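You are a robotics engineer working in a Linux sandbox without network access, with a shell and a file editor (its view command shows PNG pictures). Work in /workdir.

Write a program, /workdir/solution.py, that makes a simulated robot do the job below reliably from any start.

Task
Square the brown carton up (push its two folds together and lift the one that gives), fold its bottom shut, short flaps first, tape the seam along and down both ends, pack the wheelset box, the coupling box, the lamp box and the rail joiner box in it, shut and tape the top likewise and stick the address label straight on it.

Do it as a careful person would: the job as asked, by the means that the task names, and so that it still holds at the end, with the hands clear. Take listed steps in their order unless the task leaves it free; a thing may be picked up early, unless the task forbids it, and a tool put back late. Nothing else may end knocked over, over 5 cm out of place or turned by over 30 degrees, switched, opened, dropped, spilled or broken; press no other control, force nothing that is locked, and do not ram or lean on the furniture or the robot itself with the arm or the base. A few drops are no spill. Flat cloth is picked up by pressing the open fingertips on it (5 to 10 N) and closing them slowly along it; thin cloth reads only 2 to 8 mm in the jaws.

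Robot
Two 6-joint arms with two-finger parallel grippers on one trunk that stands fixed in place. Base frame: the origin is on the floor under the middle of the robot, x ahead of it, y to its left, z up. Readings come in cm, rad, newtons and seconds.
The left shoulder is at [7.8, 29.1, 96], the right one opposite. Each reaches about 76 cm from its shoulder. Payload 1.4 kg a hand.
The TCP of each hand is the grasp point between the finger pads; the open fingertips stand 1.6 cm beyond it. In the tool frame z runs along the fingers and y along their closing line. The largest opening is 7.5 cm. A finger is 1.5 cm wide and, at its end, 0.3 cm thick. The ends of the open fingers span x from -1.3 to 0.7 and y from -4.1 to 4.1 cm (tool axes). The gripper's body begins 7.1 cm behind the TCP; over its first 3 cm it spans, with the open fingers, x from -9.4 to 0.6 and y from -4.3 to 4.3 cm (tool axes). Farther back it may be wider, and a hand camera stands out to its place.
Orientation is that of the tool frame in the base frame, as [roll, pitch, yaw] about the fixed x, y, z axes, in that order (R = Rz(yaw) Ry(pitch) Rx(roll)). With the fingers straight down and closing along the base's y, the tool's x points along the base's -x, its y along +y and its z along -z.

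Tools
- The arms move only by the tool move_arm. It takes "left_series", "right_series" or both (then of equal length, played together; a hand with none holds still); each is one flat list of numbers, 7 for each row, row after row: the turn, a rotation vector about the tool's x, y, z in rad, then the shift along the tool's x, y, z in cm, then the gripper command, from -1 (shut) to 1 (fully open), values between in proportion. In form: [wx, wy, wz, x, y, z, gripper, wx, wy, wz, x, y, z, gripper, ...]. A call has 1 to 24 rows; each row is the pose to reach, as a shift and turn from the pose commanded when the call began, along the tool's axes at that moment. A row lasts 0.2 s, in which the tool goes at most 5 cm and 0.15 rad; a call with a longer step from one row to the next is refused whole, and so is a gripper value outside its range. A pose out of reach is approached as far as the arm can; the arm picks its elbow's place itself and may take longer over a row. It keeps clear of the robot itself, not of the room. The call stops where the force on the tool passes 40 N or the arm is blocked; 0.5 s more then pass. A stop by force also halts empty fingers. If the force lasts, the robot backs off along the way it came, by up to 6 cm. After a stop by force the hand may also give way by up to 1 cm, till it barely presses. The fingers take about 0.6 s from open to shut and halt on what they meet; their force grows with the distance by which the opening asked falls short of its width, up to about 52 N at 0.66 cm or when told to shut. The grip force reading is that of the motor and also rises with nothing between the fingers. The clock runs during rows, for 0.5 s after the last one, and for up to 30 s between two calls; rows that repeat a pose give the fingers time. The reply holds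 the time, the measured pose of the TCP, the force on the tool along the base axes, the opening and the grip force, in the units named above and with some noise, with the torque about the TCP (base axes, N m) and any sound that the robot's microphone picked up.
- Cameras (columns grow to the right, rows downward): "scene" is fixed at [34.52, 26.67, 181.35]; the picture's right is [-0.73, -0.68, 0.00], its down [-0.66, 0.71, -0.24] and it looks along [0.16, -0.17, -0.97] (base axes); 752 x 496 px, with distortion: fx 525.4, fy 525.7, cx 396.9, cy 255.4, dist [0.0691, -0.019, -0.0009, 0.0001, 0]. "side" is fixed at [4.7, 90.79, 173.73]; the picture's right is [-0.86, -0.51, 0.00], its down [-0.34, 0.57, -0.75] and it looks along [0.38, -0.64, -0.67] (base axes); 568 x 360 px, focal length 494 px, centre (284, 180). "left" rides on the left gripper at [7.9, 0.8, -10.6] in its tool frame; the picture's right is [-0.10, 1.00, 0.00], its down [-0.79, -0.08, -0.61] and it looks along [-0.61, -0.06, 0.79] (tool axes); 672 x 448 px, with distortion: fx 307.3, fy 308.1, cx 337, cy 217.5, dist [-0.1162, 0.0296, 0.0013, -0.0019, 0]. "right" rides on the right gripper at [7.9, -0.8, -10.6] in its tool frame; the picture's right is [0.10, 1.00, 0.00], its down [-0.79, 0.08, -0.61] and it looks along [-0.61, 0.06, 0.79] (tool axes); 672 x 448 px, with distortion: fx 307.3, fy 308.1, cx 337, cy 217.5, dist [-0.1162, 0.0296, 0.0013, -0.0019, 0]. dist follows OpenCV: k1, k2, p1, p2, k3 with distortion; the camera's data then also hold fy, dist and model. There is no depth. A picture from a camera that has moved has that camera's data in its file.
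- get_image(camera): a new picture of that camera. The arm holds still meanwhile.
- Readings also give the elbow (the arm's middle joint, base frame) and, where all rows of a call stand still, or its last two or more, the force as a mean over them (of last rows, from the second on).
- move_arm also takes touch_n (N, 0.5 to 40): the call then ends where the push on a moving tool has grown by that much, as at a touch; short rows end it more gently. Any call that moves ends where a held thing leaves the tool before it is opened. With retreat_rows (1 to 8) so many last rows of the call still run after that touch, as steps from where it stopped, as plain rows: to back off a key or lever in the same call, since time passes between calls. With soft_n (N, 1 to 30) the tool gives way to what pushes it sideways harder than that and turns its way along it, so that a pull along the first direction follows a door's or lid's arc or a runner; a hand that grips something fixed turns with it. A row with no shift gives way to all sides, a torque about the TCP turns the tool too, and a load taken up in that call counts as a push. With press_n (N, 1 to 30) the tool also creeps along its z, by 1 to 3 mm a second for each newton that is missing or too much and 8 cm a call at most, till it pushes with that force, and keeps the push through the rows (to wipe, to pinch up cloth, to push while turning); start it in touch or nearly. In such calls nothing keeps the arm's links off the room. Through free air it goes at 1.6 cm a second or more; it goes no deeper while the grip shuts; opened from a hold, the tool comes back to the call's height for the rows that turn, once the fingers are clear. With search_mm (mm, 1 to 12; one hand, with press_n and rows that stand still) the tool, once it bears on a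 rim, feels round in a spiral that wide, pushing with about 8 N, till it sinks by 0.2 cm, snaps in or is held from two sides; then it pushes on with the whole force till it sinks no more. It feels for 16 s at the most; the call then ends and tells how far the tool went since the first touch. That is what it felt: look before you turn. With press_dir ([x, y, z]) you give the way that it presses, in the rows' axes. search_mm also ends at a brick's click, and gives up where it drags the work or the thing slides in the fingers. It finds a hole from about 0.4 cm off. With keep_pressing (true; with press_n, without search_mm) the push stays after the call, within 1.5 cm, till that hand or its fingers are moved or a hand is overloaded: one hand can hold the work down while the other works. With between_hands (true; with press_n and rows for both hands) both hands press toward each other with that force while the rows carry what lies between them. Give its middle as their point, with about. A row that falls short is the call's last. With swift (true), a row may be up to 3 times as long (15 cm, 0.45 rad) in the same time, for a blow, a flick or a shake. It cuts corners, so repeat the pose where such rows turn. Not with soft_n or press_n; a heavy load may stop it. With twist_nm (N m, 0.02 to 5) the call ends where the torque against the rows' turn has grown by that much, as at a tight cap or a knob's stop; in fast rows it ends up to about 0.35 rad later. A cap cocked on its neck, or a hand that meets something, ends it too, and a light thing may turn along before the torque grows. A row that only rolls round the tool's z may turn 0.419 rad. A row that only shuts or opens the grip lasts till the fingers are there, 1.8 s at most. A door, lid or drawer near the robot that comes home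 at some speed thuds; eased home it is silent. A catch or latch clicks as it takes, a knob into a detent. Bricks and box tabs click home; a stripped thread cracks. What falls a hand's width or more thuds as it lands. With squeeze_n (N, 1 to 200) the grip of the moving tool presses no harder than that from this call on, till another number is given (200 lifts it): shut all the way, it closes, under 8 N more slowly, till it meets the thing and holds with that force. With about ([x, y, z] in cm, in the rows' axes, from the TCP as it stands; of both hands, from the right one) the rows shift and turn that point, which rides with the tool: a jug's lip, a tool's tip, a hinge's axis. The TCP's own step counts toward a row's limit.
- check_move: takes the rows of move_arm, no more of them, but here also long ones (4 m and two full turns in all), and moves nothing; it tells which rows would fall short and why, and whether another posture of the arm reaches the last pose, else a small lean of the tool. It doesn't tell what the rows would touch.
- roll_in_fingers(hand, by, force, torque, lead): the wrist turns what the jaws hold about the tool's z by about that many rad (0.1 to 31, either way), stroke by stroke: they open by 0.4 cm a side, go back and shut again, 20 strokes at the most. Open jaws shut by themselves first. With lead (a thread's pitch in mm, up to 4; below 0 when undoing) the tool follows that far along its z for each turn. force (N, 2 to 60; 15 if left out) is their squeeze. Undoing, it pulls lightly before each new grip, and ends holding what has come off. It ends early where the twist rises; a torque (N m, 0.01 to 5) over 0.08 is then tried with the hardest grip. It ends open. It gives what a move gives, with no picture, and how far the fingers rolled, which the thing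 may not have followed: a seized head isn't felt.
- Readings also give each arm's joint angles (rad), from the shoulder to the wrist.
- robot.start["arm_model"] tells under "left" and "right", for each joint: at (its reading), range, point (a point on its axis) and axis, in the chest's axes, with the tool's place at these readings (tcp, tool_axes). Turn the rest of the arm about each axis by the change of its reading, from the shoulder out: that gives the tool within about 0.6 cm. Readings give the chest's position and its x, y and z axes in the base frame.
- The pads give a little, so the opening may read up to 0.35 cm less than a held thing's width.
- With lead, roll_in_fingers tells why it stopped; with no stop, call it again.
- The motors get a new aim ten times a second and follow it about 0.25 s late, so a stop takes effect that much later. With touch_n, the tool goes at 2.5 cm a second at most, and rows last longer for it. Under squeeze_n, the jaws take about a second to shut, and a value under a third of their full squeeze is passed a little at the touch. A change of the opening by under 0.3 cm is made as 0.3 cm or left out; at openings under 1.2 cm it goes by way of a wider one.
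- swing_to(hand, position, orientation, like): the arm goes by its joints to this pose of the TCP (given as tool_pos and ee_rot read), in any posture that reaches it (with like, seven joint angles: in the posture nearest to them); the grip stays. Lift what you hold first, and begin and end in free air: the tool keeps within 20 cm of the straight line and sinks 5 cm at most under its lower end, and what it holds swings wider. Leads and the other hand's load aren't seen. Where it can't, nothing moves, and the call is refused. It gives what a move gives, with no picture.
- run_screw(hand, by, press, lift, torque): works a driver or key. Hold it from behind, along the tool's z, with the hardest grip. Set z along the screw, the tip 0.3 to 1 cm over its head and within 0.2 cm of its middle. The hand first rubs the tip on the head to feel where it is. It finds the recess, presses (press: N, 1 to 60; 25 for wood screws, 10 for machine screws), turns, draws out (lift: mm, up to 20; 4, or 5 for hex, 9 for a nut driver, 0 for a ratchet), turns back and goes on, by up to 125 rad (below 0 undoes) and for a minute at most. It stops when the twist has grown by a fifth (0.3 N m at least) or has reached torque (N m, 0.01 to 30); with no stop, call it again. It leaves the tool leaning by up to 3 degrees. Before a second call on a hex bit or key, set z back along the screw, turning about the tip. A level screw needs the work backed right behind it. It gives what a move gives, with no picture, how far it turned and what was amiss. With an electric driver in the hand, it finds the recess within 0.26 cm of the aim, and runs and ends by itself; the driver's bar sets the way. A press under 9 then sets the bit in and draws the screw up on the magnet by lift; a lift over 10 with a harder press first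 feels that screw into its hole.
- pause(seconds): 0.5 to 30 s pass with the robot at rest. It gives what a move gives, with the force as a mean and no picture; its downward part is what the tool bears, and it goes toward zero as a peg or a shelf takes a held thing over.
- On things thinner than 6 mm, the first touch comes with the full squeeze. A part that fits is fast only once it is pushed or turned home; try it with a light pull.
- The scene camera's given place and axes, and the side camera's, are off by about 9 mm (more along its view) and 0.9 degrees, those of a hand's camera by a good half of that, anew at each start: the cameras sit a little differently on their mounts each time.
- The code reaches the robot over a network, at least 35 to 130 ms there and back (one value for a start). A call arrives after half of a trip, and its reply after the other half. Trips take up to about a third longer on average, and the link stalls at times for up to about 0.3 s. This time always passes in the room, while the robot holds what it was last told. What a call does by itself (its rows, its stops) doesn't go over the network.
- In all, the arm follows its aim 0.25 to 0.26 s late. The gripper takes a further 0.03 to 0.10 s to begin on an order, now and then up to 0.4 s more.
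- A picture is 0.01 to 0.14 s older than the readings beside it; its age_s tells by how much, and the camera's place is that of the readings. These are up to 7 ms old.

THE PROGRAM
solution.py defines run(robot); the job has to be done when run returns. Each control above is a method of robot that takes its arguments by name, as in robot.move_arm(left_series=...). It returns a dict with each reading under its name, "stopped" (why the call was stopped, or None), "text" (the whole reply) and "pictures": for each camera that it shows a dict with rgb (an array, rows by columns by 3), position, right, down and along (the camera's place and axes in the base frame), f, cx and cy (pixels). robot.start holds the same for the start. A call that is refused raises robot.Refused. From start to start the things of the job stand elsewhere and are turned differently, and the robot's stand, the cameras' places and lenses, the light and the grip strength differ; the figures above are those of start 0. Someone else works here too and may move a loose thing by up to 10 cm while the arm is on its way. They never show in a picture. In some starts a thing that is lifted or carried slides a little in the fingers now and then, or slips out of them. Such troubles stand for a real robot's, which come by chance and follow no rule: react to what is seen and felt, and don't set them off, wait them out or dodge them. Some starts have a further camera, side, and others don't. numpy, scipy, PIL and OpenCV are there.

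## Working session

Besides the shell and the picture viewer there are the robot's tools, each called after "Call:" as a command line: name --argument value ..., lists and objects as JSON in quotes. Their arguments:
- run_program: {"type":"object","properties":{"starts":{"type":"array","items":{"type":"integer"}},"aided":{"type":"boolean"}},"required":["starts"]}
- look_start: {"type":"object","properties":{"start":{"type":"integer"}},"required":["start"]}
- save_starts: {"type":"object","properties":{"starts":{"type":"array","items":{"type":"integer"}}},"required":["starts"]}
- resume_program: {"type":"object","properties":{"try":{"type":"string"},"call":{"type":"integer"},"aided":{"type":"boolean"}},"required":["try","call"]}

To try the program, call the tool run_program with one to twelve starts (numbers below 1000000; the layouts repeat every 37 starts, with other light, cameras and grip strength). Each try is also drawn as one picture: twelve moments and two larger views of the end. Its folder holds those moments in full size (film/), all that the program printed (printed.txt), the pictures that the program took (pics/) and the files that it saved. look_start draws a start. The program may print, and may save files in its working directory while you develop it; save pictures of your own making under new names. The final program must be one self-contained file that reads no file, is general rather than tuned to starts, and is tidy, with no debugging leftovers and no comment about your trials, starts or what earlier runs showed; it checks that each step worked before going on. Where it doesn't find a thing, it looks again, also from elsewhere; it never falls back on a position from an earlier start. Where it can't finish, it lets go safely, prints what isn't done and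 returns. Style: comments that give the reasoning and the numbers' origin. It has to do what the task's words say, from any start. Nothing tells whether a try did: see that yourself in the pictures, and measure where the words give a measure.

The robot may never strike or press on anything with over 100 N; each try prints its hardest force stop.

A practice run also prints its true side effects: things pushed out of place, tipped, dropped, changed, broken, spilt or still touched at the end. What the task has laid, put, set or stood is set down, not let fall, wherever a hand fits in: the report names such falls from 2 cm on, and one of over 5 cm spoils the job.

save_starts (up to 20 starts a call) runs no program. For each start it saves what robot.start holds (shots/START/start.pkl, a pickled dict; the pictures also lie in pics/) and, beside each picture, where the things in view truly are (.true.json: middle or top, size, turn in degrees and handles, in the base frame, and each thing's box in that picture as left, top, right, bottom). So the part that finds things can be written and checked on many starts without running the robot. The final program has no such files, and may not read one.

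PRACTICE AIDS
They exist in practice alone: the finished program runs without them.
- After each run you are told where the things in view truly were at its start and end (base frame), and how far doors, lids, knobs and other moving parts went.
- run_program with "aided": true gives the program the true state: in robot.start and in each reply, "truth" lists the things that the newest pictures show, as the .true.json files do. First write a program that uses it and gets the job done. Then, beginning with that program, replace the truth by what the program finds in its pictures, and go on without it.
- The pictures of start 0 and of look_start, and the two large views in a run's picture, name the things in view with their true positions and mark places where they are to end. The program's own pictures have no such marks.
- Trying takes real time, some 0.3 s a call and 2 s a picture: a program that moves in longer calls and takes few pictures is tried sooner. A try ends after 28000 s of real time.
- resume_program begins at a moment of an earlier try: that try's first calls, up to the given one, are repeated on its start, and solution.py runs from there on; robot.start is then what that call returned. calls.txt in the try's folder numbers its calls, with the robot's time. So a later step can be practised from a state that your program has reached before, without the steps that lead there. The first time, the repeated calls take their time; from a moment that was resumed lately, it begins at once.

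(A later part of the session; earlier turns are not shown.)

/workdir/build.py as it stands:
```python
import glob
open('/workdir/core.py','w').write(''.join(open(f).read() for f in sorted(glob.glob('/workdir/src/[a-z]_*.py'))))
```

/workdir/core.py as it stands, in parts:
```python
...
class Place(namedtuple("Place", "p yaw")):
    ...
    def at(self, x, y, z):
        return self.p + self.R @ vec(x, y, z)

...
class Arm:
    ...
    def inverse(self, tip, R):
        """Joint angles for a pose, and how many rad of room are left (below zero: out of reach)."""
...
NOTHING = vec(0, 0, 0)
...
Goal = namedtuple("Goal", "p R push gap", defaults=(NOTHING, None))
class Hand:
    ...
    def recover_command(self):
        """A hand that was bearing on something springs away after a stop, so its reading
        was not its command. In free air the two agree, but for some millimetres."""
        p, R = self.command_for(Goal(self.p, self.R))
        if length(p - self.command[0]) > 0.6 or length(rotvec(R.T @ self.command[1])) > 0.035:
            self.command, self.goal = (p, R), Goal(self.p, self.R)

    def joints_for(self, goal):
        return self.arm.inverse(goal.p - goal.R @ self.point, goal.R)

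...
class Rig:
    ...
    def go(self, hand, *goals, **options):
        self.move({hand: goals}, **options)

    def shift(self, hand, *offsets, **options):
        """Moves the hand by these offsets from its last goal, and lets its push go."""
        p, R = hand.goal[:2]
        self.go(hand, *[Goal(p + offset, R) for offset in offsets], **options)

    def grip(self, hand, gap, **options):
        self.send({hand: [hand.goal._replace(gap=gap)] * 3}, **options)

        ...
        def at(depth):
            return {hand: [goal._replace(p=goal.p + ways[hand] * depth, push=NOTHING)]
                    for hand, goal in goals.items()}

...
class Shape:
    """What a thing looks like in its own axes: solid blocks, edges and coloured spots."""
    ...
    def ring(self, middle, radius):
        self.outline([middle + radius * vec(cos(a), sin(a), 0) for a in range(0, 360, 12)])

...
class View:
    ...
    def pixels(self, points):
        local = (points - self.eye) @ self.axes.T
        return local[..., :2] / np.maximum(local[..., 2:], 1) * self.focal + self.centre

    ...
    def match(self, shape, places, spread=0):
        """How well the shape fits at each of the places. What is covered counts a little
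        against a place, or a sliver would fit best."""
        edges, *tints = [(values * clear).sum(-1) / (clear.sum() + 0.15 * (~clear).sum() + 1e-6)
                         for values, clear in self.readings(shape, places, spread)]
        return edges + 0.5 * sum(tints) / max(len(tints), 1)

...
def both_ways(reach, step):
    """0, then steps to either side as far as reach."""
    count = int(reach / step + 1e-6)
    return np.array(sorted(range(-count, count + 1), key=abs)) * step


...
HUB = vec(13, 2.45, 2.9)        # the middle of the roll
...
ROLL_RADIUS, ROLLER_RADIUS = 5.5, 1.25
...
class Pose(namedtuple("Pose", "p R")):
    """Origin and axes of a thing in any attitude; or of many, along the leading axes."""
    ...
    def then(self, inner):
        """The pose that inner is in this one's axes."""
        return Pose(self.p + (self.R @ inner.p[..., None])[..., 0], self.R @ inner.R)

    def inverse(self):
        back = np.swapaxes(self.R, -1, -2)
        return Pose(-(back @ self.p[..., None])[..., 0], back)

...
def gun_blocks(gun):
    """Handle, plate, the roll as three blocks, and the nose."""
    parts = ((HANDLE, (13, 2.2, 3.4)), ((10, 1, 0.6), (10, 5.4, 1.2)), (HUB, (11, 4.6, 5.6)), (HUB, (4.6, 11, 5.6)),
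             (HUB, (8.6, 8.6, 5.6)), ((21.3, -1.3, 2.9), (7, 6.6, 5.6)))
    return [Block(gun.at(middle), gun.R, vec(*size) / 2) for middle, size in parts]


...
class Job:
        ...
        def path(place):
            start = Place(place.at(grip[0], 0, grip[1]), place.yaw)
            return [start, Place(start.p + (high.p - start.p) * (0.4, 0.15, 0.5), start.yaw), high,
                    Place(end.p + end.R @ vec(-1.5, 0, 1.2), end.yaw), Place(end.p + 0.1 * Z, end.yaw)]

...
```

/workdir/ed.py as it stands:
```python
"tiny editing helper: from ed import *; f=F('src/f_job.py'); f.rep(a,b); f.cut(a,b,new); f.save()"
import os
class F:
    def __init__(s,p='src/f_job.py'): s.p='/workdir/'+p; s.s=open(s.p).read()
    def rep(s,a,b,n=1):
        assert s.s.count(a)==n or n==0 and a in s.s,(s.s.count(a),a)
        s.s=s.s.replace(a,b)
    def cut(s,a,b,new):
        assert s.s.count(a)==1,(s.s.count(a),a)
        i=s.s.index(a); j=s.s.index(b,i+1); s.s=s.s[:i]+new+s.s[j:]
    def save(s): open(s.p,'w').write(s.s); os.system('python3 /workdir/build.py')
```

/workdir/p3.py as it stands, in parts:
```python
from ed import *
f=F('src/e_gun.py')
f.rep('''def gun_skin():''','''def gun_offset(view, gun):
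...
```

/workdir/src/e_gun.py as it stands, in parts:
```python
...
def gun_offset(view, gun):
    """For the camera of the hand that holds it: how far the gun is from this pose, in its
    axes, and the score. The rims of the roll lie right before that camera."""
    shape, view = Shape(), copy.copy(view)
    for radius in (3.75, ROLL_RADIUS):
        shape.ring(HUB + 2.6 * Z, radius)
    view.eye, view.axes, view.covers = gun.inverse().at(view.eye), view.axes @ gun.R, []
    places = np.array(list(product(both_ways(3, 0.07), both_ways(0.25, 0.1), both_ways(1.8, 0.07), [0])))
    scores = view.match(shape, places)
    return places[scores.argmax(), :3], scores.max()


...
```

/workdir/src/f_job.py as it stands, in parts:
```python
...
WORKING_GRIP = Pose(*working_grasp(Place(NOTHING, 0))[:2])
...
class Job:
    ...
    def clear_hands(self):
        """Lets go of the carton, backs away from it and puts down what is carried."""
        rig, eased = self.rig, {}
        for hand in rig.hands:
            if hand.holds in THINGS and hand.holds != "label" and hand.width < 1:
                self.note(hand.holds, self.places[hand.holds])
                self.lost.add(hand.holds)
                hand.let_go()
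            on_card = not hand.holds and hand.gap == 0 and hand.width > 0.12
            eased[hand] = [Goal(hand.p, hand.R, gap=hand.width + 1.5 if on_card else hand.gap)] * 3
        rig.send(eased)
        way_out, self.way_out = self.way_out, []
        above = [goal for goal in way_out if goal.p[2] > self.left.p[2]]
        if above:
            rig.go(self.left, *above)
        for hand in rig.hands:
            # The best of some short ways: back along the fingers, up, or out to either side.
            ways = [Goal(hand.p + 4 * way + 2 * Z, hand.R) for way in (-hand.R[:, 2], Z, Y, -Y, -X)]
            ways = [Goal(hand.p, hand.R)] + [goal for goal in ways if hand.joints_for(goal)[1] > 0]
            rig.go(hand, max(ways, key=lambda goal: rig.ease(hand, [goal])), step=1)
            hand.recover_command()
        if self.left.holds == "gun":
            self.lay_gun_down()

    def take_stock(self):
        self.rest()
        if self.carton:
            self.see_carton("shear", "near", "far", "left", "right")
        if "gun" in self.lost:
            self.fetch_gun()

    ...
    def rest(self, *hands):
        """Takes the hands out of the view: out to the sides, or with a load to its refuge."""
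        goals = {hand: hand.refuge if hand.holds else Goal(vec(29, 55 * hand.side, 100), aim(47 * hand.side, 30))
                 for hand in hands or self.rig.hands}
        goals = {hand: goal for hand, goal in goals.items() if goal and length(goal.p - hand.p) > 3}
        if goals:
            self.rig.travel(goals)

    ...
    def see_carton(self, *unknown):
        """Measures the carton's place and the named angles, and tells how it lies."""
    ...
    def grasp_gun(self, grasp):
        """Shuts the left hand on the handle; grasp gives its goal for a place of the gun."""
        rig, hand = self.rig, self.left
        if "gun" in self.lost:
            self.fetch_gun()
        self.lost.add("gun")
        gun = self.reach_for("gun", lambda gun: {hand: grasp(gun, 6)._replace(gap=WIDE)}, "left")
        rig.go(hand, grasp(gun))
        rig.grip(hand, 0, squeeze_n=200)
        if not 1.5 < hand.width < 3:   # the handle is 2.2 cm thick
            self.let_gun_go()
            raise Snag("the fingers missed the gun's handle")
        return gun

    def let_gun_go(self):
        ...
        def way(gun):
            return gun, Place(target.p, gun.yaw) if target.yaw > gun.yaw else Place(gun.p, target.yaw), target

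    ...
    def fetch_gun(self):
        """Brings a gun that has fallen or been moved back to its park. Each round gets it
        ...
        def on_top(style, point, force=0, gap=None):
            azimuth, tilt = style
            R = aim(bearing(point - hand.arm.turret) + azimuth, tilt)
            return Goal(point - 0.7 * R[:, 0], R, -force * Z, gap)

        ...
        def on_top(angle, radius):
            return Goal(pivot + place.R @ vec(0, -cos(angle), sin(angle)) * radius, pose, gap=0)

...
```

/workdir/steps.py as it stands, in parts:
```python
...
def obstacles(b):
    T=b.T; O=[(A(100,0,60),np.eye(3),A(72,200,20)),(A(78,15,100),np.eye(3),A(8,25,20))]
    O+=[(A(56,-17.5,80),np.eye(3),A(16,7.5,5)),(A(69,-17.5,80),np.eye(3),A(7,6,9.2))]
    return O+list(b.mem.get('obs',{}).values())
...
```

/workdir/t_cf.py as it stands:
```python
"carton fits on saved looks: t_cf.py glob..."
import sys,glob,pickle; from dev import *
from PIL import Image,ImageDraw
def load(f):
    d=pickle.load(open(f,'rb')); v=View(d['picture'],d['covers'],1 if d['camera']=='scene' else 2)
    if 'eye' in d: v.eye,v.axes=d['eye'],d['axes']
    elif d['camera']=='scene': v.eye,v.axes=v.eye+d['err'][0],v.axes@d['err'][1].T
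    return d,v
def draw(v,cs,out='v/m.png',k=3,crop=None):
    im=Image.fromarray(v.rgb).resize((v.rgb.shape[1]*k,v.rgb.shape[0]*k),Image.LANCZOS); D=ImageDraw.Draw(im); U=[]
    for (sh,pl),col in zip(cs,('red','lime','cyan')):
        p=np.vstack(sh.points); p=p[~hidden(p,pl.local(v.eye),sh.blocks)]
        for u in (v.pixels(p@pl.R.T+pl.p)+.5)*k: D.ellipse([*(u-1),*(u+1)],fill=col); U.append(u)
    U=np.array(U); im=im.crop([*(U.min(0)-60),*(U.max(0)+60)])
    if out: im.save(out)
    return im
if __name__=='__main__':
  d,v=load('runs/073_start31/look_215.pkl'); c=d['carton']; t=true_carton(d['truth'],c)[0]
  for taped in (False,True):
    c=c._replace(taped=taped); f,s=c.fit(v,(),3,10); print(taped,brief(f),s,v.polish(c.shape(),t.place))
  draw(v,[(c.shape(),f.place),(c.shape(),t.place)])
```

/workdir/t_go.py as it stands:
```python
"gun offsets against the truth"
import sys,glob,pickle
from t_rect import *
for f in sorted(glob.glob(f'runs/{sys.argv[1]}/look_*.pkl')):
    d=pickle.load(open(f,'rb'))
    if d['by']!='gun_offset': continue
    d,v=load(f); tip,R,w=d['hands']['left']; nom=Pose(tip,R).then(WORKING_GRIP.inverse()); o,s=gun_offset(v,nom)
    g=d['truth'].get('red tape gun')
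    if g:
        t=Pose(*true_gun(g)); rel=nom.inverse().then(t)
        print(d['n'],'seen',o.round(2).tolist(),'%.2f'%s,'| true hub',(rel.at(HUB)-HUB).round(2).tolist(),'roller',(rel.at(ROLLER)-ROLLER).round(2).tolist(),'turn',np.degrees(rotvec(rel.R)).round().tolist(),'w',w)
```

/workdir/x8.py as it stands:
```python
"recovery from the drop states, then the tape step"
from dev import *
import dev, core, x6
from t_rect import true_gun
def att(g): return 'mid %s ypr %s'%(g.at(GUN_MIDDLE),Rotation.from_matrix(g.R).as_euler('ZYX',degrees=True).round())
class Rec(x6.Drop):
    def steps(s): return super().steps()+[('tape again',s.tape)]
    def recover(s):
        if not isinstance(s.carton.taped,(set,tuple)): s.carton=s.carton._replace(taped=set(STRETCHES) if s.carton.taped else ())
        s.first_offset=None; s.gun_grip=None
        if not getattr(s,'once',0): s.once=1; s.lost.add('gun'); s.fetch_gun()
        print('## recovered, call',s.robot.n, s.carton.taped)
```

```bash
cd /workdir; python3 - <<'E'
from ed import *
f=F('src/f_job.py')
f.rep("""            ways = [Goal(hand.p, hand.R)] + [goal for goal in ways if hand.joints_for(goal)[1] > 0]
""","""            ways = [goal for goal in ways if hand.joints_for(goal)[1] > 0] + [Goal(hand.p, hand.R)]
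""")
f.rep("""        self.rest()
        if self.carton:
            self.see_carton("shear", "near\"""","""        self.rest()
        for hand in self.rig.hands:
            hand.recover_command()
        if self.carton:
            self.see_carton("shear", "near\"""")
f.rep("""        rig.grip(hand, 0, squeeze_n=200)
        rig.go(hand, *[on_top(style, point - lower, 10) for point in way[1:]], step=1)
        rig.grip(hand, 5.5)
        rig.shift(hand, NOTHING, 5 * Z)
        rig.obstacles["gun"] = gun_blocks(gun._replace(p=gun.p + end - top))
""","""        rig.grip(hand, 0, squeeze_n=200)
        rig.obstacles["gun"] = gun_blocks(gun._replace(p=gun.p + end - top))
        rig.go(hand, *[on_top(style, point - lower, 10) for point in way[1:]], step=1)
        rig.go(hand, on_top(style, end - lower, gap=5.5), on_top(style, end + 5 * Z))
""")
f.save()
f=F('x8.py')
f.rep("s.lost.add('gun'); s.fetch_gun()","s.lost.add('gun'); s.take_stock()")
f.save()
E
python3 build.py; cat > t_go2.py <<'E'
import sys,glob,pickle
from t_rect import *
ims=[]
for f in sorted(glob.glob(f'runs/{sys.argv[1]}/look_*.pkl')):
    d=pickle.load(open(f,'rb'))
    if d['by']!='gun_offset': continue
    d,v=load(f); tip,R,w=d['hands']['left']; nom=Pose(tip,R).then(WORKING_GRIP.inverse())
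    shape, view = Shape(), copy.copy(v)
    for radius in (3.75, ROLL_RADIUS): shape.ring(HUB + 2.6 * Z, radius)
    view.eye, view.axes, view.covers = nom.inverse().at(view.eye), view.axes @ nom.R, []
    places = np.array(list(product(both_ways(1.5, 0.07), both_ways(1, 0.1), both_ways(1.8, 0.07), [0])))
    sc = view.match(shape, places); o=places[sc.argmax(),:3]
    print(d['n'],view.eye,o.round(2).tolist(),'%.2f'%sc.max(),' by z:',' '.join('%.0f'%(100*sc[np.abs(places[:,2]-z)<.08].max()) for z in np.arange(-1.2,1.3,.2)))
    im=cv2.resize(v.rgb,None,fx=2,fy=2)
    for u in view.pixels(np.vstack(shape.points)+o): cv2.circle(im,tuple((u*2+.5).astype(int)),1,(0,255,0),-1)
    ims.append(im)
k=[int(a) for a in sys.argv[2:]]
Image.fromarray(np.vstack([np.hstack([ims[k[0]],ims[k[1]]]),np.hstack([ims[k[2]],ims[k[3]]])])).save('v/m.png')
E
python3 t_go2.py 087_start4 0 1 5 9
```

```text
258 [11.5 -0.6 12.8] [-0.14, 0.2, 0.0] 0.44  by z: 34 36 39 41 43 43 44 43 44 41 36 28 24
259 [11.5 -0.6 12.9] [0.14, 0.1, 0.35] 0.44  by z: 33 35 38 41 42 44 44 43 44 41 36 30 24
276 [11.6 -0.5 12.9] [-0.21, 0.4, 0.14] 0.45  by z: 31 33 35 37 40 43 44 45 44 44 41 34 30
345 [11.4 -0.6 12.9] [-0.21, 0.2, 0.42] 0.44  by z: 31 33 35 38 40 41 42 43 44 43 38 33 30
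346 [11.4 -0.5 12.8] [-0.21, 0.2, 0.42] 0.44  by z: 32 34 37 39 40 41 43 44 44 43 37 33 29
352 [11.6 -0.6 12.9] [-0.28, 0.3, -0.35] 0.46  by z: 37 39 44 45 46 46 45 45 43 39 35 29 26
369 [11.5 -0.6 12.8] [-0.14, 0.1, 0.35] 0.44  by z: 33 35 37 39 41 43 43 44 44 42 38 31 27
370 [11.5 -0.6 12.8] [-0.07, 0.1, 0.42] 0.44  by z: 33 35 37 40 41 43 43 43 44 42 37 31 27
376 [11.6 -0.6 12.9] [-0.07, 0.2, 0.21] 0.45  by z: 34 35 37 41 43 45 45 45 45 44 39 35 30
406 [11.6 -0.6 12.9] [0.0, 0.2, 0.35] 0.45  by z: 35 36 37 40 43 44 45 45 45 42 40 35 33
```

View /workdir/v/m.png

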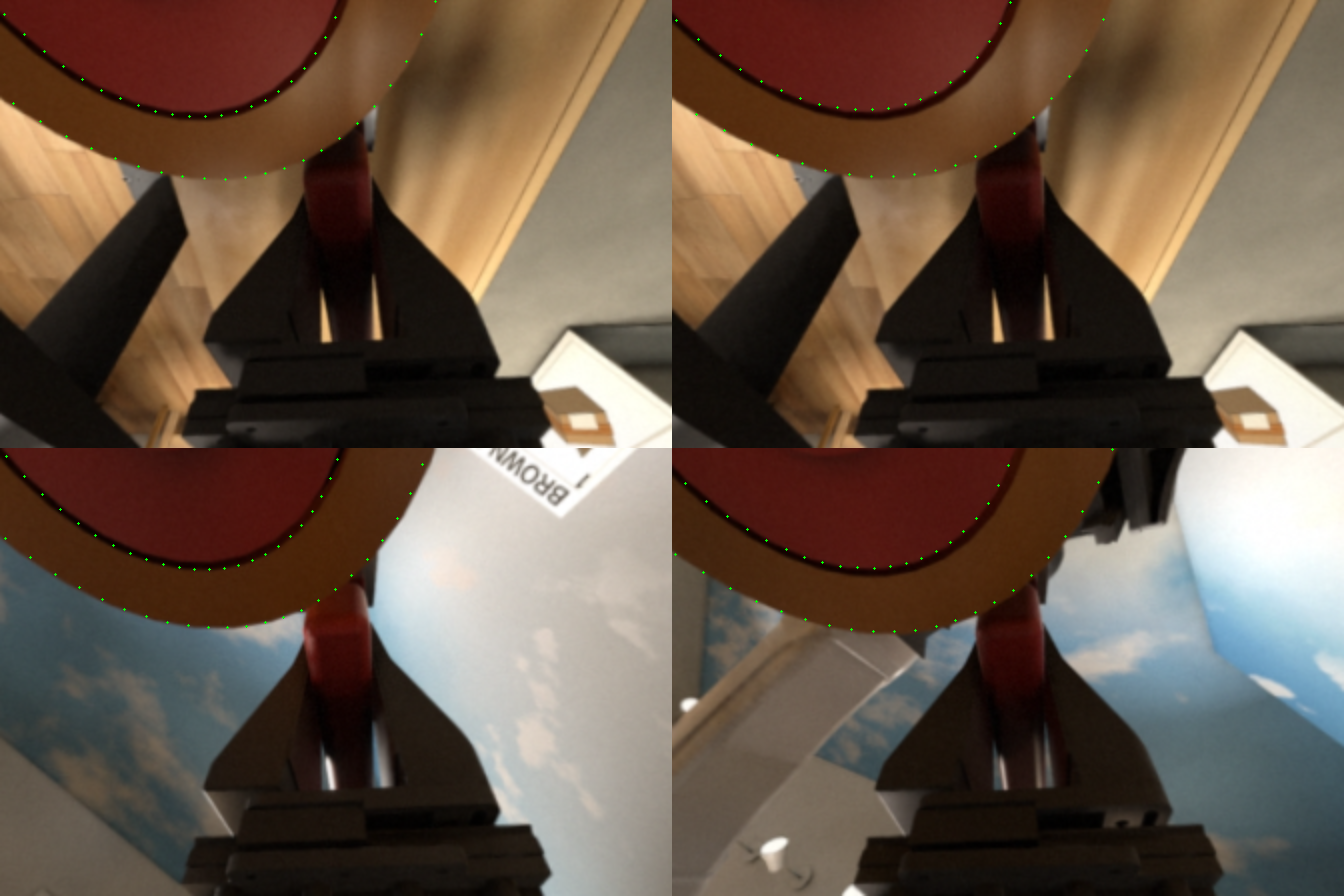

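```bash
cd /workdir; cat > t_go3.py <<'E'
import sys,glob,pickle
from t_rect import *
V=[]
for f in sorted(glob.glob(f'runs/087_start4/look_*.pkl')):
    d=pickle.load(open(f,'rb'))
    if d['by']!='gun_offset': continue
    d,v=load(f); tip,R,w=d['hands']['left']; nom=Pose(tip,R).then(WORKING_GRIP.inverse()); view=copy.copy(v)
    view.eye, view.axes, view.covers = nom.inverse().at(view.eye), view.axes @ nom.R, []
    V.append(view)
print([v.eye.round(2).tolist() for v in V])
for radii in ((3.75,5.5),(3.65,3.85,5.5),(3.6,3.8,5.5),(3.7,3.85,5.5),(3.65,3.8,5.5),(3.6,3.75,5.5),(5.5,)):
    shape=Shape()
    for radius in radii: shape.ring(HUB + 2.6 * Z, radius)
    for ys in (both_ways(.4,.1),[.2],[0.1]):
        places = np.array(list(product(both_ways(1, 0.05), ys, both_ways(1.5, 0.07), [0]))); O=[];S=[]
        for view in V: sc=view.match(shape, places); O.append(places[sc.argmax(),:3]); S.append(sc.max())
        O=np.array(O); print(radii,len(ys),'%.2f'%np.mean(S),'mean',O.mean(0).round(2).tolist(),'sd',O.std(0).round(2).tolist(),O[:,2].round(1))
E
python3 t_go3.py
```

```text
[[11.46, -0.59, 12.85], [11.47, -0.6, 12.86], [11.61, -0.55, 12.92], [11.44, -0.55, 12.88], [11.44, -0.54, 12.83], [11.59, -0.62, 12.93], [11.47, -0.62, 12.85], [11.47, -0.62, 12.85], [11.58, -0.59, 12.93], [11.58, -0.55, 12.92]]
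(3.75, 5.5) 9 0.45 mean [-0.14, 0.2, 0.21] sd [0.12, 0.09, 0.24] [-0.1  0.3  0.1  0.4  0.4 -0.4  0.4  0.4  0.3  0.3]
(3.75, 5.5) 1 0.44 mean [-0.2, 0.2, 0.13] sd [0.16, 0.0, 0.25] [-0.1 -0.1  0.5  0.4  0.4 -0.3 -0.1 -0.1  0.3  0.3]
(3.75, 5.5) 1 0.44 mean [-0.01, 0.1, 0.38] sd [0.11, 0.0, 0.13] [0.3 0.3 0.6 0.6 0.5 0.1 0.4 0.4 0.3 0.4]
(3.65, 3.85, 5.5) 9 0.44 mean [-0.21, 0.23, 0.13] sd [0.13, 0.05, 0.11] [ 0.1  0.1  0.3  0.1  0.1 -0.1  0.1  0.1  0.2  0.2]
(3.65, 3.85, 5.5) 1 0.44 mean [-0.18, 0.2, 0.18] sd [0.11, 0.0, 0.16] [ 0.1  0.1  0.5  0.3  0.4 -0.1  0.1  0.1  0.2  0.2]
(3.65, 3.85, 5.5) 1 0.42 mean [-0.1, 0.1, 0.34] sd [0.11, 0.0, 0.14] [0.3 0.2 0.6 0.5 0.5 0.1 0.3 0.3 0.4 0.4]
(3.6, 3.8, 5.5) 9 0.43 mean [-0.29, 0.24, 0.08] sd [0.13, 0.05, 0.09] [ 0.1  0.   0.1  0.1  0.1 -0.1  0.1  0.1  0.1  0.2]
(3.6, 3.8, 5.5) 1 0.42 mean [-0.25, 0.2, 0.14] sd [0.12, 0.0, 0.14] [ 0.1  0.   0.4  0.3  0.2 -0.1  0.1  0.1  0.2  0.2]
(3.6, 3.8, 5.5) 1 0.40 mean [-0.16, 0.1, 0.32] sd [0.12, 0.0, 0.15] [0.2 0.2 0.6 0.5 0.4 0.1 0.2 0.2 0.4 0.4]
(3.7, 3.85, 5.5) 9 0.45 mean [-0.15, 0.2, 0.22] sd [0.11, 0.06, 0.13] [ 0.1  0.1  0.3  0.4  0.1 -0.1  0.4  0.4  0.3  0.3]
(3.7, 3.85, 5.5) 1 0.44 mean [-0.15, 0.2, 0.22] sd [0.11, 0.0, 0.13] [ 0.1  0.1  0.4  0.4  0.3 -0.1  0.2  0.2  0.2  0.3]
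(3.7, 3.85, 5.5) 1 0.43 mean [-0.06, 0.1, 0.36] sd [0.11, 0.0, 0.12] [0.3 0.3 0.6 0.5 0.5 0.1 0.4 0.4 0.4 0.4]
(3.65, 3.8, 5.5) 9 0.44 mean [-0.26, 0.26, 0.07] sd [0.12, 0.07, 0.07] [ 0.1  0.1  0.1  0.1  0.2 -0.1  0.1  0.1  0.   0.1]
(3.65, 3.8, 5.5) 1 0.44 mean [-0.2, 0.2, 0.17] sd [0.12, 0.0, 0.14] [ 0.1  0.1  0.4  0.3  0.3 -0.1  0.1  0.1  0.3  0.2]
(3.65, 3.8, 5.5) 1 0.42 mean [-0.12, 0.1, 0.32] sd [0.12, 0.0, 0.15] [0.3 0.2 0.6 0.5 0.5 0.1 0.2 0.2 0.4 0.4]
(3.6, 3.75, 5.5) 9 0.43 mean [-0.32, 0.28, 0.02] sd [0.1, 0.06, 0.12] [ 0.1 -0.1  0.1  0.1  0.1 -0.3  0.1  0.1  0.1  0.1]
(3.6, 3.75, 5.5) 1 0.42 mean [-0.26, 0.2, 0.15] sd [0.12, 0.0, 0.13] [ 0.1  0.   0.4  0.3  0.2 -0.1  0.1  0.1  0.3  0.2]
(3.6, 3.75, 5.5) 1 0.39 mean [-0.18, 0.1, 0.29] sd [0.12, 0.0, 0.14] [0.1 0.2 0.6 0.4 0.4 0.1 0.2 0.2 0.4 0.4]
(5.5,) 9 0.46 mean [-0.14, 0.2, 0.22] sd [0.1, 0.06, 0.15] [0.1 0.  0.3 0.4 0.1 0.  0.4 0.4 0.3 0.2]
(5.5,) 1 0.46 mean [-0.16, 0.2, 0.18] sd [0.13, 0.0, 0.15] [0.1 0.  0.4 0.4 0.4 0.  0.1 0.1 0.3 0.2]
(5.5,) 1 0.45 mean [-0.0, 0.1, 0.39] sd [0.11, 0.0, 0.12] [0.4 0.4 0.5 0.5 0.5 0.1 0.4 0.4 0.4 0.5]
```

```bash
cd /workdir; python3 - <<'E'
from ed import *
f=F('src/e_gun.py')
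f.rep("""    for radius in (3.75, ROLL_RADIUS):
""","""    for radius in (3.65, 3.8, ROLL_RADIUS):   # a groove runs round the hub
""")
f.rep("both_ways(3, 0.07), both_ways(0.25, 0.1), both_ways(1.8, 0.07), [0]","both_ways(3, 0.1), both_ways(0.5, 0.1), both_ways(1.8, 0.1), [0]")
f.save()
E
python3 build.py; cat > solution.py <<'E'
import sys; sys.path.insert(0,'/workdir')
import dev,x8
def run(robot): dev.go(robot,x8.Rec,until=8)
E
python3 t_go.py 087_start4 | cut -c1-40
```

```text
258 seen [-0.1, 0.2, 0.1] 0.44 | true hu
259 seen [-0.1, 0.2, 0.1] 0.44 | true hu
276 seen [-0.2, 0.3, 0.2] 0.43 | true hu
345 seen [-0.4, 0.3, 0.2] 0.43 | true hu
346 seen [-0.4, 0.3, 0.2] 0.44 | true hu
352 seen [-0.1, 0.2, -0.1] 0.45 | true h
369 seen [-0.4, 0.2, 0.0] 0.43 | true hu
370 seen [-0.4, 0.2, 0.0] 0.43 | true hu
376 seen [-0.3, 0.3, 0.0] 0.44 | true hu
406 seen [-0.3, 0.3, 0.0] 0.44 | true hu
```

Call:
resume_program --try "084_start15" --call 248 --aided true

```text
start 15: the program ran to its end; ended at 665 s after 44 calls; force stops 0; side effects: none; picture: runs/089_start15/film.png
truly, at the start (base frame, cm): wheelset box middle [45.0, -12.7, 83.1], turned 0.0 degrees; brown carton inside top [45.5, 17.8, 87.6], turned -82.0 degrees; coupling box middle [44.9, -22.1, 82.6], turned 2.0 degrees; lamp box middle [55.3, -12.7, 82.8], turned -2.0 degrees; rail joiner box middle [55.0, -22.1, 82.7], turned -2.0 degrees; address label middle [67.0, -17.5, 88.9], turned -90.0 degrees; spares board middle [56.0, -17.5, 80.7], turned -90.0 degrees; brown carton left bottom flap middle [41.1, 20.4, 80.8], turned to 0.0 degrees (shut 90.0, open 0.0); brown carton front bottom flap middle [41.2, 17.2, 80.2], turned to 0.0 degrees (shut 90.0, open 0.0); brown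 carton back bottom flap middle [43.3, 2.8, 81.1], turned to 0.0 degrees (shut 90.0, open 0.0); brown carton left wall middle [48.9, 21.6, 80.8], turned to 2.0 degrees (shut 90.0, open 0.0); label feeder middle [69.6, -17.5, 85.1], turned -90.0 degrees; brown carton back wall middle [51.5, 4.0, 81.1], turned to 178.0 degrees (shut 90.0, open 0.0); brown carton right wall middle [52.0, 0.8, 80.4], turned to 2.0 degrees (shut 90.0, open 0.0); brown carton left top flap middle [56.7, 22.7, 80.8], turned to 0.0 degrees (shut 90.0, open 0.0); brown carton front top flap middle [57.6, 19.6, 80.2], turned to 0.0 degrees (shut 90.0, open 0.0)
truly, at the end (base frame, cm): brown carton middle [36.7, 14.2, 91.9], turned -112.0 degrees; wheelset box middle [45.0, -12.7, 83.1], turned 0.0 degrees; brown carton inside top [43.6, 11.5, 95.9], turned -112.0 degrees; coupling box middle [44.9, -22.1, 82.6], turned 2.0 degrees; lamp box middle [55.3, -12.7, 82.8], turned -2.0 degrees; rail joiner box middle [55.0, -22.1, 82.7], turned -2.0 degrees; address label middle [67.0, -17.5, 88.9], turned -90.0 degrees; red tape gun middle [40.5, 58.6, 82.9], turned 108.0 degrees; brown carton left wall middle [47.5, 21.4, 91.9], turned to 89.9 degrees (shut 90.0, open 0.0); brown carton left bottom flap middle [46.2, 18.0, 96.1], turned to 89.9 degrees (shut 90.0, open 0.0); brown carton left top flap middle [47.5, 21.4, 84.0], turned to -0.0 degrees (shut 90.0, open 0.0); brown carton front bottom flap middle [40.1, 12.9, 96.5], turned to 90.1 degrees (shut 90.0, open 0.0)
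truly, parts that move: brown carton left bottom flap turns from 90 (shut) to 0 (open) degrees: 0 at the start, -0.8 to 136.4 on the way, 89.9 at the end; brown carton front bottom flap turns from 90 (shut) to 0 (open) degrees: 0 at the start, -2 to 90.3 on the way, 90.1 at the end; brown carton back bottom flap turns from 90 (shut) to 0 (open) degrees: 0 at the start, -0.3 to 90.3 on the way, 90.2 at the end; brown carton left wall turns from 90 (shut) to 0 (open) degrees: 2 at the start, 2 to 135 on the way, 89.9 at the end; brown carton back wall turns from 90 (shut) to 0 (open) degrees: 178 at the start, 45 to 178 on the way, 90.1 at the end; brown carton right wall turns from 90 (shut) to 0 (open) degrees: 2 at the start, 2 to 135 on the way, 89.9 at the end; brown carton left top flap turns from 90 (shut) to 0 (open) degrees: 0 at the start, 0 to 0 on the way, -0 at the end; brown carton front top flap turns from 90 (shut) to 0 (open) degrees: 0 at the start, -0.1 to 2.5 on the way, 0.2 at the end
[7] ## find_gun 255: ev 95 [54.9 32.4 88.3] ypr [ 70  37 -90] | true [55.3 32.5 88.4] ypr [ 72  40 -90] off 0.5 cm 4 deg
[7] nothing was felt where it should be.
[7] ## find_gun 276: ev 96 [55.1 32.5 88.3] ypr [ 69  40 -90] | true [55.3 32.1 88.5] ypr [ 72  40 -90] off 0.5 cm 3 deg
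[7] ## fit_gun 278: ev 138 [55.8 32.2 87.4] ypr [ 74  37 -88] | true [55.3 32.1 88.5] ypr [ 72  40 -90] off 1.2 cm 4 deg
[7] ## carry 280 grip [3.9 0.  1.4] [ 0.3  0.  -1. ] width 2.17
[7] ## find_gun 292: ev 113 [41.7 62.2 82.4] ypr [109   0   0] | true [41.5 61.1 82.4] ypr [108   0   0] off 1.1 cm 1 deg
[7] ## recovered, call 292 {'right end', 'left end', 'seam'}
[7] end call 292 t 664.2 real 136 s
```

Call:
resume_program --try "084_start17" --call 243 --aided true

```text
start 17: the program ran to its end; ended at 997 s after 192 calls; force stops 0; side effects: none; picture: runs/090_start17/film.png
truly, at the start (base frame, cm): brown carton middle [47.0, 18.9, 80.2], turned -78.0 degrees; wheelset box middle [45.0, -12.7, 83.1], turned 0.0 degrees; brown carton inside top [43.1, 18.1, 87.6], turned -78.0 degrees; coupling box middle [44.9, -22.1, 82.6], turned 2.0 degrees; lamp box middle [55.3, -12.7, 82.8], turned -2.0 degrees; rail joiner box middle [55.0, -22.1, 82.7], turned -2.0 degrees; address label middle [67.0, -17.5, 88.9], turned -90.0 degrees; brown carton front bottom flap middle [38.9, 17.2, 80.2], turned to 0.0 degrees (shut 90.0, open 0.0); brown carton left bottom flap middle [38.6, 20.5, 80.8], turned to 0.0 degrees (shut 90.0, open 0.0); brown carton back bottom flap middle [41.9, 3.0, 81.1], turned to 0.0 degrees (shut 90.0, open 0.0); brown carton right bottom flap middle [43.0, -0.1, 80.4], turned to -0.0 degrees (shut 90.0, open 0.0); brown carton left wall middle [46.3, 22.1, 80.8], turned to 2.0 degrees (shut 90.0, open 0.0); brown carton back wall middle [50.0, 4.7, 81.1], turned to 178.0 degrees (shut 90.0, open 0.0); brown carton right wall middle [50.7, 1.5, 80.4], turned to 2.0 degrees (shut 90.0, open 0.0); brown carton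 left top flap middle [54.0, 23.7, 80.8], turned to 0.0 degrees (shut 90.0, open 0.0); brown carton front top flap middle [55.1, 20.6, 80.2], turned to 0.0 degrees (shut 90.0, open 0.0)
truly, at the end (base frame, cm): brown carton middle [37.3, 15.0, 91.9], turned -110.0 degrees; wheelset box middle [45.0, -12.8, 83.1], turned 0.0 degrees; brown carton inside top [44.2, 12.5, 95.9], turned -110.0 degrees; coupling box middle [44.9, -22.1, 82.6], turned 2.0 degrees; lamp box middle [55.3, -12.7, 82.8], turned -2.0 degrees; rail joiner box middle [55.0, -22.1, 82.7], turned -2.0 degrees; address label middle [67.0, -17.5, 88.9], turned -90.0 degrees; red tape gun middle [41.9, 57.5, 82.9], turned 88.0 degrees; brown carton left wall middle [47.9, 22.5, 91.9], turned to 89.8 degrees (shut 90.0, open 0.0); brown carton left bottom flap middle [46.6, 19.0, 96.1], turned to 90.0 degrees (shut 90.0, open 0.0); brown carton left top flap middle [47.9, 22.5, 84.0], turned to -0.0 degrees (shut 90.0, open 0.0); brown carton front bottom flap middle [40.7, 13.8, 96.5], turned to 90.1 degrees (shut 90.0, open 0.0)
truly, parts that move: brown carton front bottom flap turns from 90 (shut) to 0 (open) degrees: 0 at the start, -0.2 to 90.3 on the way, 90.1 at the end; brown carton left bottom flap turns from 90 (shut) to 0 (open) degrees: 0 at the start, -0.1 to 136.4 on the way, 90 at the end; brown carton back bottom flap turns from 90 (shut) to 0 (open) degrees: 0 at the start, -0.3 to 90.3 on the way, 90.3 at the end; brown carton right bottom flap turns from 90 (shut) to 0 (open) degrees: -0 at the start, -1.4 to 135.2 on the way, 90 at the end; brown carton left wall turns from 90 (shut) to 0 (open) degrees: 2 at the start, 2 to 135 on the way, 89.8 at the end; brown carton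 back wall turns from 90 (shut) to 0 (open) degrees: 178 at the start, 45 to 178 on the way, 90.2 at the end; brown carton right wall turns from 90 (shut) to 0 (open) degrees: 2 at the start, 2 to 135 on the way, 89.8 at the end; brown carton left top flap turns from 90 (shut) to 0 (open) degrees: 0 at the start, 0 to 0 on the way, -0 at the end
[7] ## find_gun 250: ev 82 [55.4 32.1 87.5] ypr [108 -20 -96] | true [55.8 31.1 87.3] ypr [106 -21 -90] off 1.1 cm 6 deg
[7] ## drag 263 True
[7] ## find_gun 269: ev 83 [56.8 30.7 87.2] ypr [110 -20 -90] | true [57.  29.2 87.3] ypr [109 -21 -90] off 1.5 cm 1 deg
[7] ## drag 281 True
[7] ## find_gun 287: ev 84 [57.5 30.  87.2] ypr [109 -20 -90] | true [57.7 28.6 87.3] ypr [109 -21 -90] off 1.5 cm 1 deg
[7] ## drag 299 True
[7] ## find_gun 305: ev 82 [58.5 28.8 87.2] ypr [108 -20 -90] | true [58.7 27.2 87.3] ypr [107 -21 -90] off 1.6 cm 2 deg
[7] ## drag 317 True
[7] ## find_gun 323: ev 81 [59.9 27.2 87.2] ypr [108 -20 -90] | true [59.9 25.8 87.3] ypr [108 -21 -90] off 1.5 cm 1 deg
[7] ## drag 335 True
[7] ## find_gun 341: ev 81 [61.  26.7 87.2] ypr [107 -20 -90] | true [61.  25.3 87.3] ypr [107 -21 -90] off 1.4 cm 1 deg
[7] ## drag 353 True
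[7] ## find_gun 359: ev 120 [57.1 34.8 88.4] ypr [116  44 -97] | true [57.9 33.7 88.2] ypr [113  48 -90] off 1.4 cm 11 deg
[7] ## drag 372 True
[7] ## find_gun 378: ev 83 [53.1 40.9 87.3] ypr [131 -20 -92] | true [53.9 39.8 87.3] ypr [129 -21 -90] off 1.4 cm 2 deg
[7] ## drag 390 True
[7] the gun can't be got back to its place.
[7] ## find_gun 402: ev 85 [55.1 40.8 87.3] ypr [126 -20 -91] | true [55.5 39.6 87.3] ypr [126 -21 -90] off 1.3 cm 1 deg
[7] ## drag 413 True
[7] ## find_gun 419: ev 118 [50.2 49.2 88.4] ypr [124  46 -98] | true [50.8 48.4 88.2] ypr [123  48 -90] off 1.1 cm 8 deg
[7] ## fit_gun 421: ev 145 [51.7 49.4 86.9] ypr [ 118   49 -104] | true [50.8 48.4 88.2] ypr [123  48 -90] off 1.9 cm 11 deg
[7] ## carry 423 grip [4.3 0.  1.5] [ 0.5  0.  -0.9] width 2.18
[7] ## find_gun 435: ev 76 [43.4 61.  82.7] ypr [90 -5  0] | true [43.7 59.6 82.4] ypr [88  0  0] off 1.5 cm 5 deg
[7] ## recovered, call 435 {'seam', 'left end', 'right end'}
[7] end call 435 t 996.4 real 547 s
```

Call:
resume_program --try "084_start18" --call 248 --aided true

```text
start 18: the program ran to its end; ended at 678 s after 39 calls; force stops 0; side effects: none; picture: runs/091_start18/film.png
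truly, at the start (base frame, cm): wheelset box middle [45.0, -7.7, 83.1], turned 0.0 degrees; brown carton inside top [43.0, 30.4, 87.6], turned -92.0 degrees; coupling box middle [44.9, -17.1, 82.6], turned 2.0 degrees; lamp box middle [55.3, -7.7, 82.8], turned -2.0 degrees; rail joiner box middle [55.0, -17.1, 82.7], turned -2.0 degrees; address label middle [67.0, -12.5, 88.9], turned -90.0 degrees; brown carton back bottom flap middle [38.2, 16.1, 81.1], turned to 0.0 degrees (shut 90.0, open 0.0); brown carton front bottom flap middle [38.7, 30.6, 80.2], turned to 0.0 degrees (shut 90.0, open 0.0); spares board middle [56.0, -12.5, 80.7], turned -90.0 degrees; brown carton left bottom flap middle [39.2, 33.8, 80.8], turned to 0.0 degrees (shut 90.0, open 0.0); brown carton right bottom flap middle [38.5, 12.8, 80.4], turned to -0.0 degrees (shut 90.0, open 0.0); brown carton back wall middle [46.5, 15.8, 81.1], turned to 178.0 degrees (shut 90.0, open 0.0); brown carton left wall middle [47.1, 33.6, 80.8], turned to 2.0 degrees (shut 90.0, open 0.0); brown carton right wall middle [46.3, 12.5, 80.4], turned to 2.0 degrees (shut 90.0, open 0.0); brown carton back top flap middle [54.7, 15.5, 81.1], turned to 0.0 degrees (shut 90.0, open 0.0); brown carton front top flap middle [55.2, 30.0, 80.2], turned to 0.0 degrees (shut 90.0, open 0.0)
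truly, at the end (base frame, cm): brown carton middle [37.8, 15.6, 91.9], turned -108.0 degrees; wheelset box middle [45.0, -7.7, 83.1], turned 0.0 degrees; brown carton inside top [44.8, 13.2, 95.9], turned -108.0 degrees; coupling box middle [44.9, -17.1, 82.6], turned 2.0 degrees; lamp box middle [55.3, -7.7, 82.8], turned -2.0 degrees; rail joiner box middle [55.0, -17.1, 82.7], turned -2.0 degrees; address label middle [67.0, -12.5, 88.9], turned -90.0 degrees; red tape gun middle [41.5, 60.9, 82.9], turned 105.0 degrees; brown carton left wall middle [48.2, 23.4, 91.9], turned to 89.9 degrees (shut 90.0, open 0.0); brown carton left bottom flap middle [47.0, 19.9, 96.1], turned to 90.0 degrees (shut 90.0, open 0.0); brown carton left top flap middle [48.2, 23.4, 84.0], turned to -0.0 degrees (shut 90.0, open 0.0); brown carton front bottom flap middle [41.3, 14.4, 96.5], turned to 90.1 degrees (shut 90.0, open 0.0)
truly, parts that move: brown carton back bottom flap turns from 90 (shut) to 0 (open) degrees: 0 at the start, -0.4 to 90.3 on the way, 90.3 at the end; brown carton front bottom flap turns from 90 (shut) to 0 (open) degrees: 0 at the start, -0.1 to 90.3 on the way, 90.1 at the end; brown carton left bottom flap turns from 90 (shut) to 0 (open) degrees: 0 at the start, -1.4 to 136.5 on the way, 90 at the end; brown carton right bottom flap turns from 90 (shut) to 0 (open) degrees: -0 at the start, -1.1 to 135.2 on the way, 90 at the end; brown carton back wall turns from 90 (shut) to 0 (open) degrees: 178 at the start, 45 to 178 on the way, 90.1 at the end; brown carton left wall turns from 90 (shut) to 0 (open) degrees: 2 at the start, 2 to 135 on the way, 89.9 at the end; brown carton right wall turns from 90 (shut) to 0 (open) degrees: 2 at the start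, 2 to 135 on the way, 89.9 at the end; brown carton back top flap turns from 90 (shut) to 0 (open) degrees: 0 at the start, 0 to 1.3 on the way, 1.2 at the end
[7] ## find_gun 255: ev 91 [56.8 52.8 87.4] ypr [171 -21 -90] | true [57.6 52.6 87.3] ypr [171 -21 -90] off 0.8 cm 1 deg
[7] ## fit_gun 257: ev 110 [57.3 52.9 87. ] ypr [171 -21 -88] | true [57.6 52.6 87.3] ypr [171 -21 -90] off 0.5 cm 2 deg
[7] ## carry 259 grip [2.7 0.  1.5] [-0.5  0.  -0.9] width 2.18
[7] ## find_gun 271: ev 125 [45.9 48.7 82.6] ypr [106  -4   1] | true [46.6 48.1 82.4] ypr [103   0   0] off 0.9 cm 5 deg
[7] ## fit_gun 273: ev 147 [46.6 48.3 82. ] ypr [104  -2  -2] | true [46.6 48.1 82.4] ypr [103   0   0] off 0.5 cm 3 deg
[7] ## carry 275 grip [3.5 0.  1.3] [ 0.  0. -1.] width 2.21
[7] ## find_gun 287: ev 79 [42.  64.  82.8] ypr [107  -5  -1] | true [42.7 63.4 82.4] ypr [104   0   0] off 0.9 cm 6 deg
[7] ## recovered, call 287 {'seam', 'right end', 'left end'}
[7] end call 287 t 678.2 real 148 s
```

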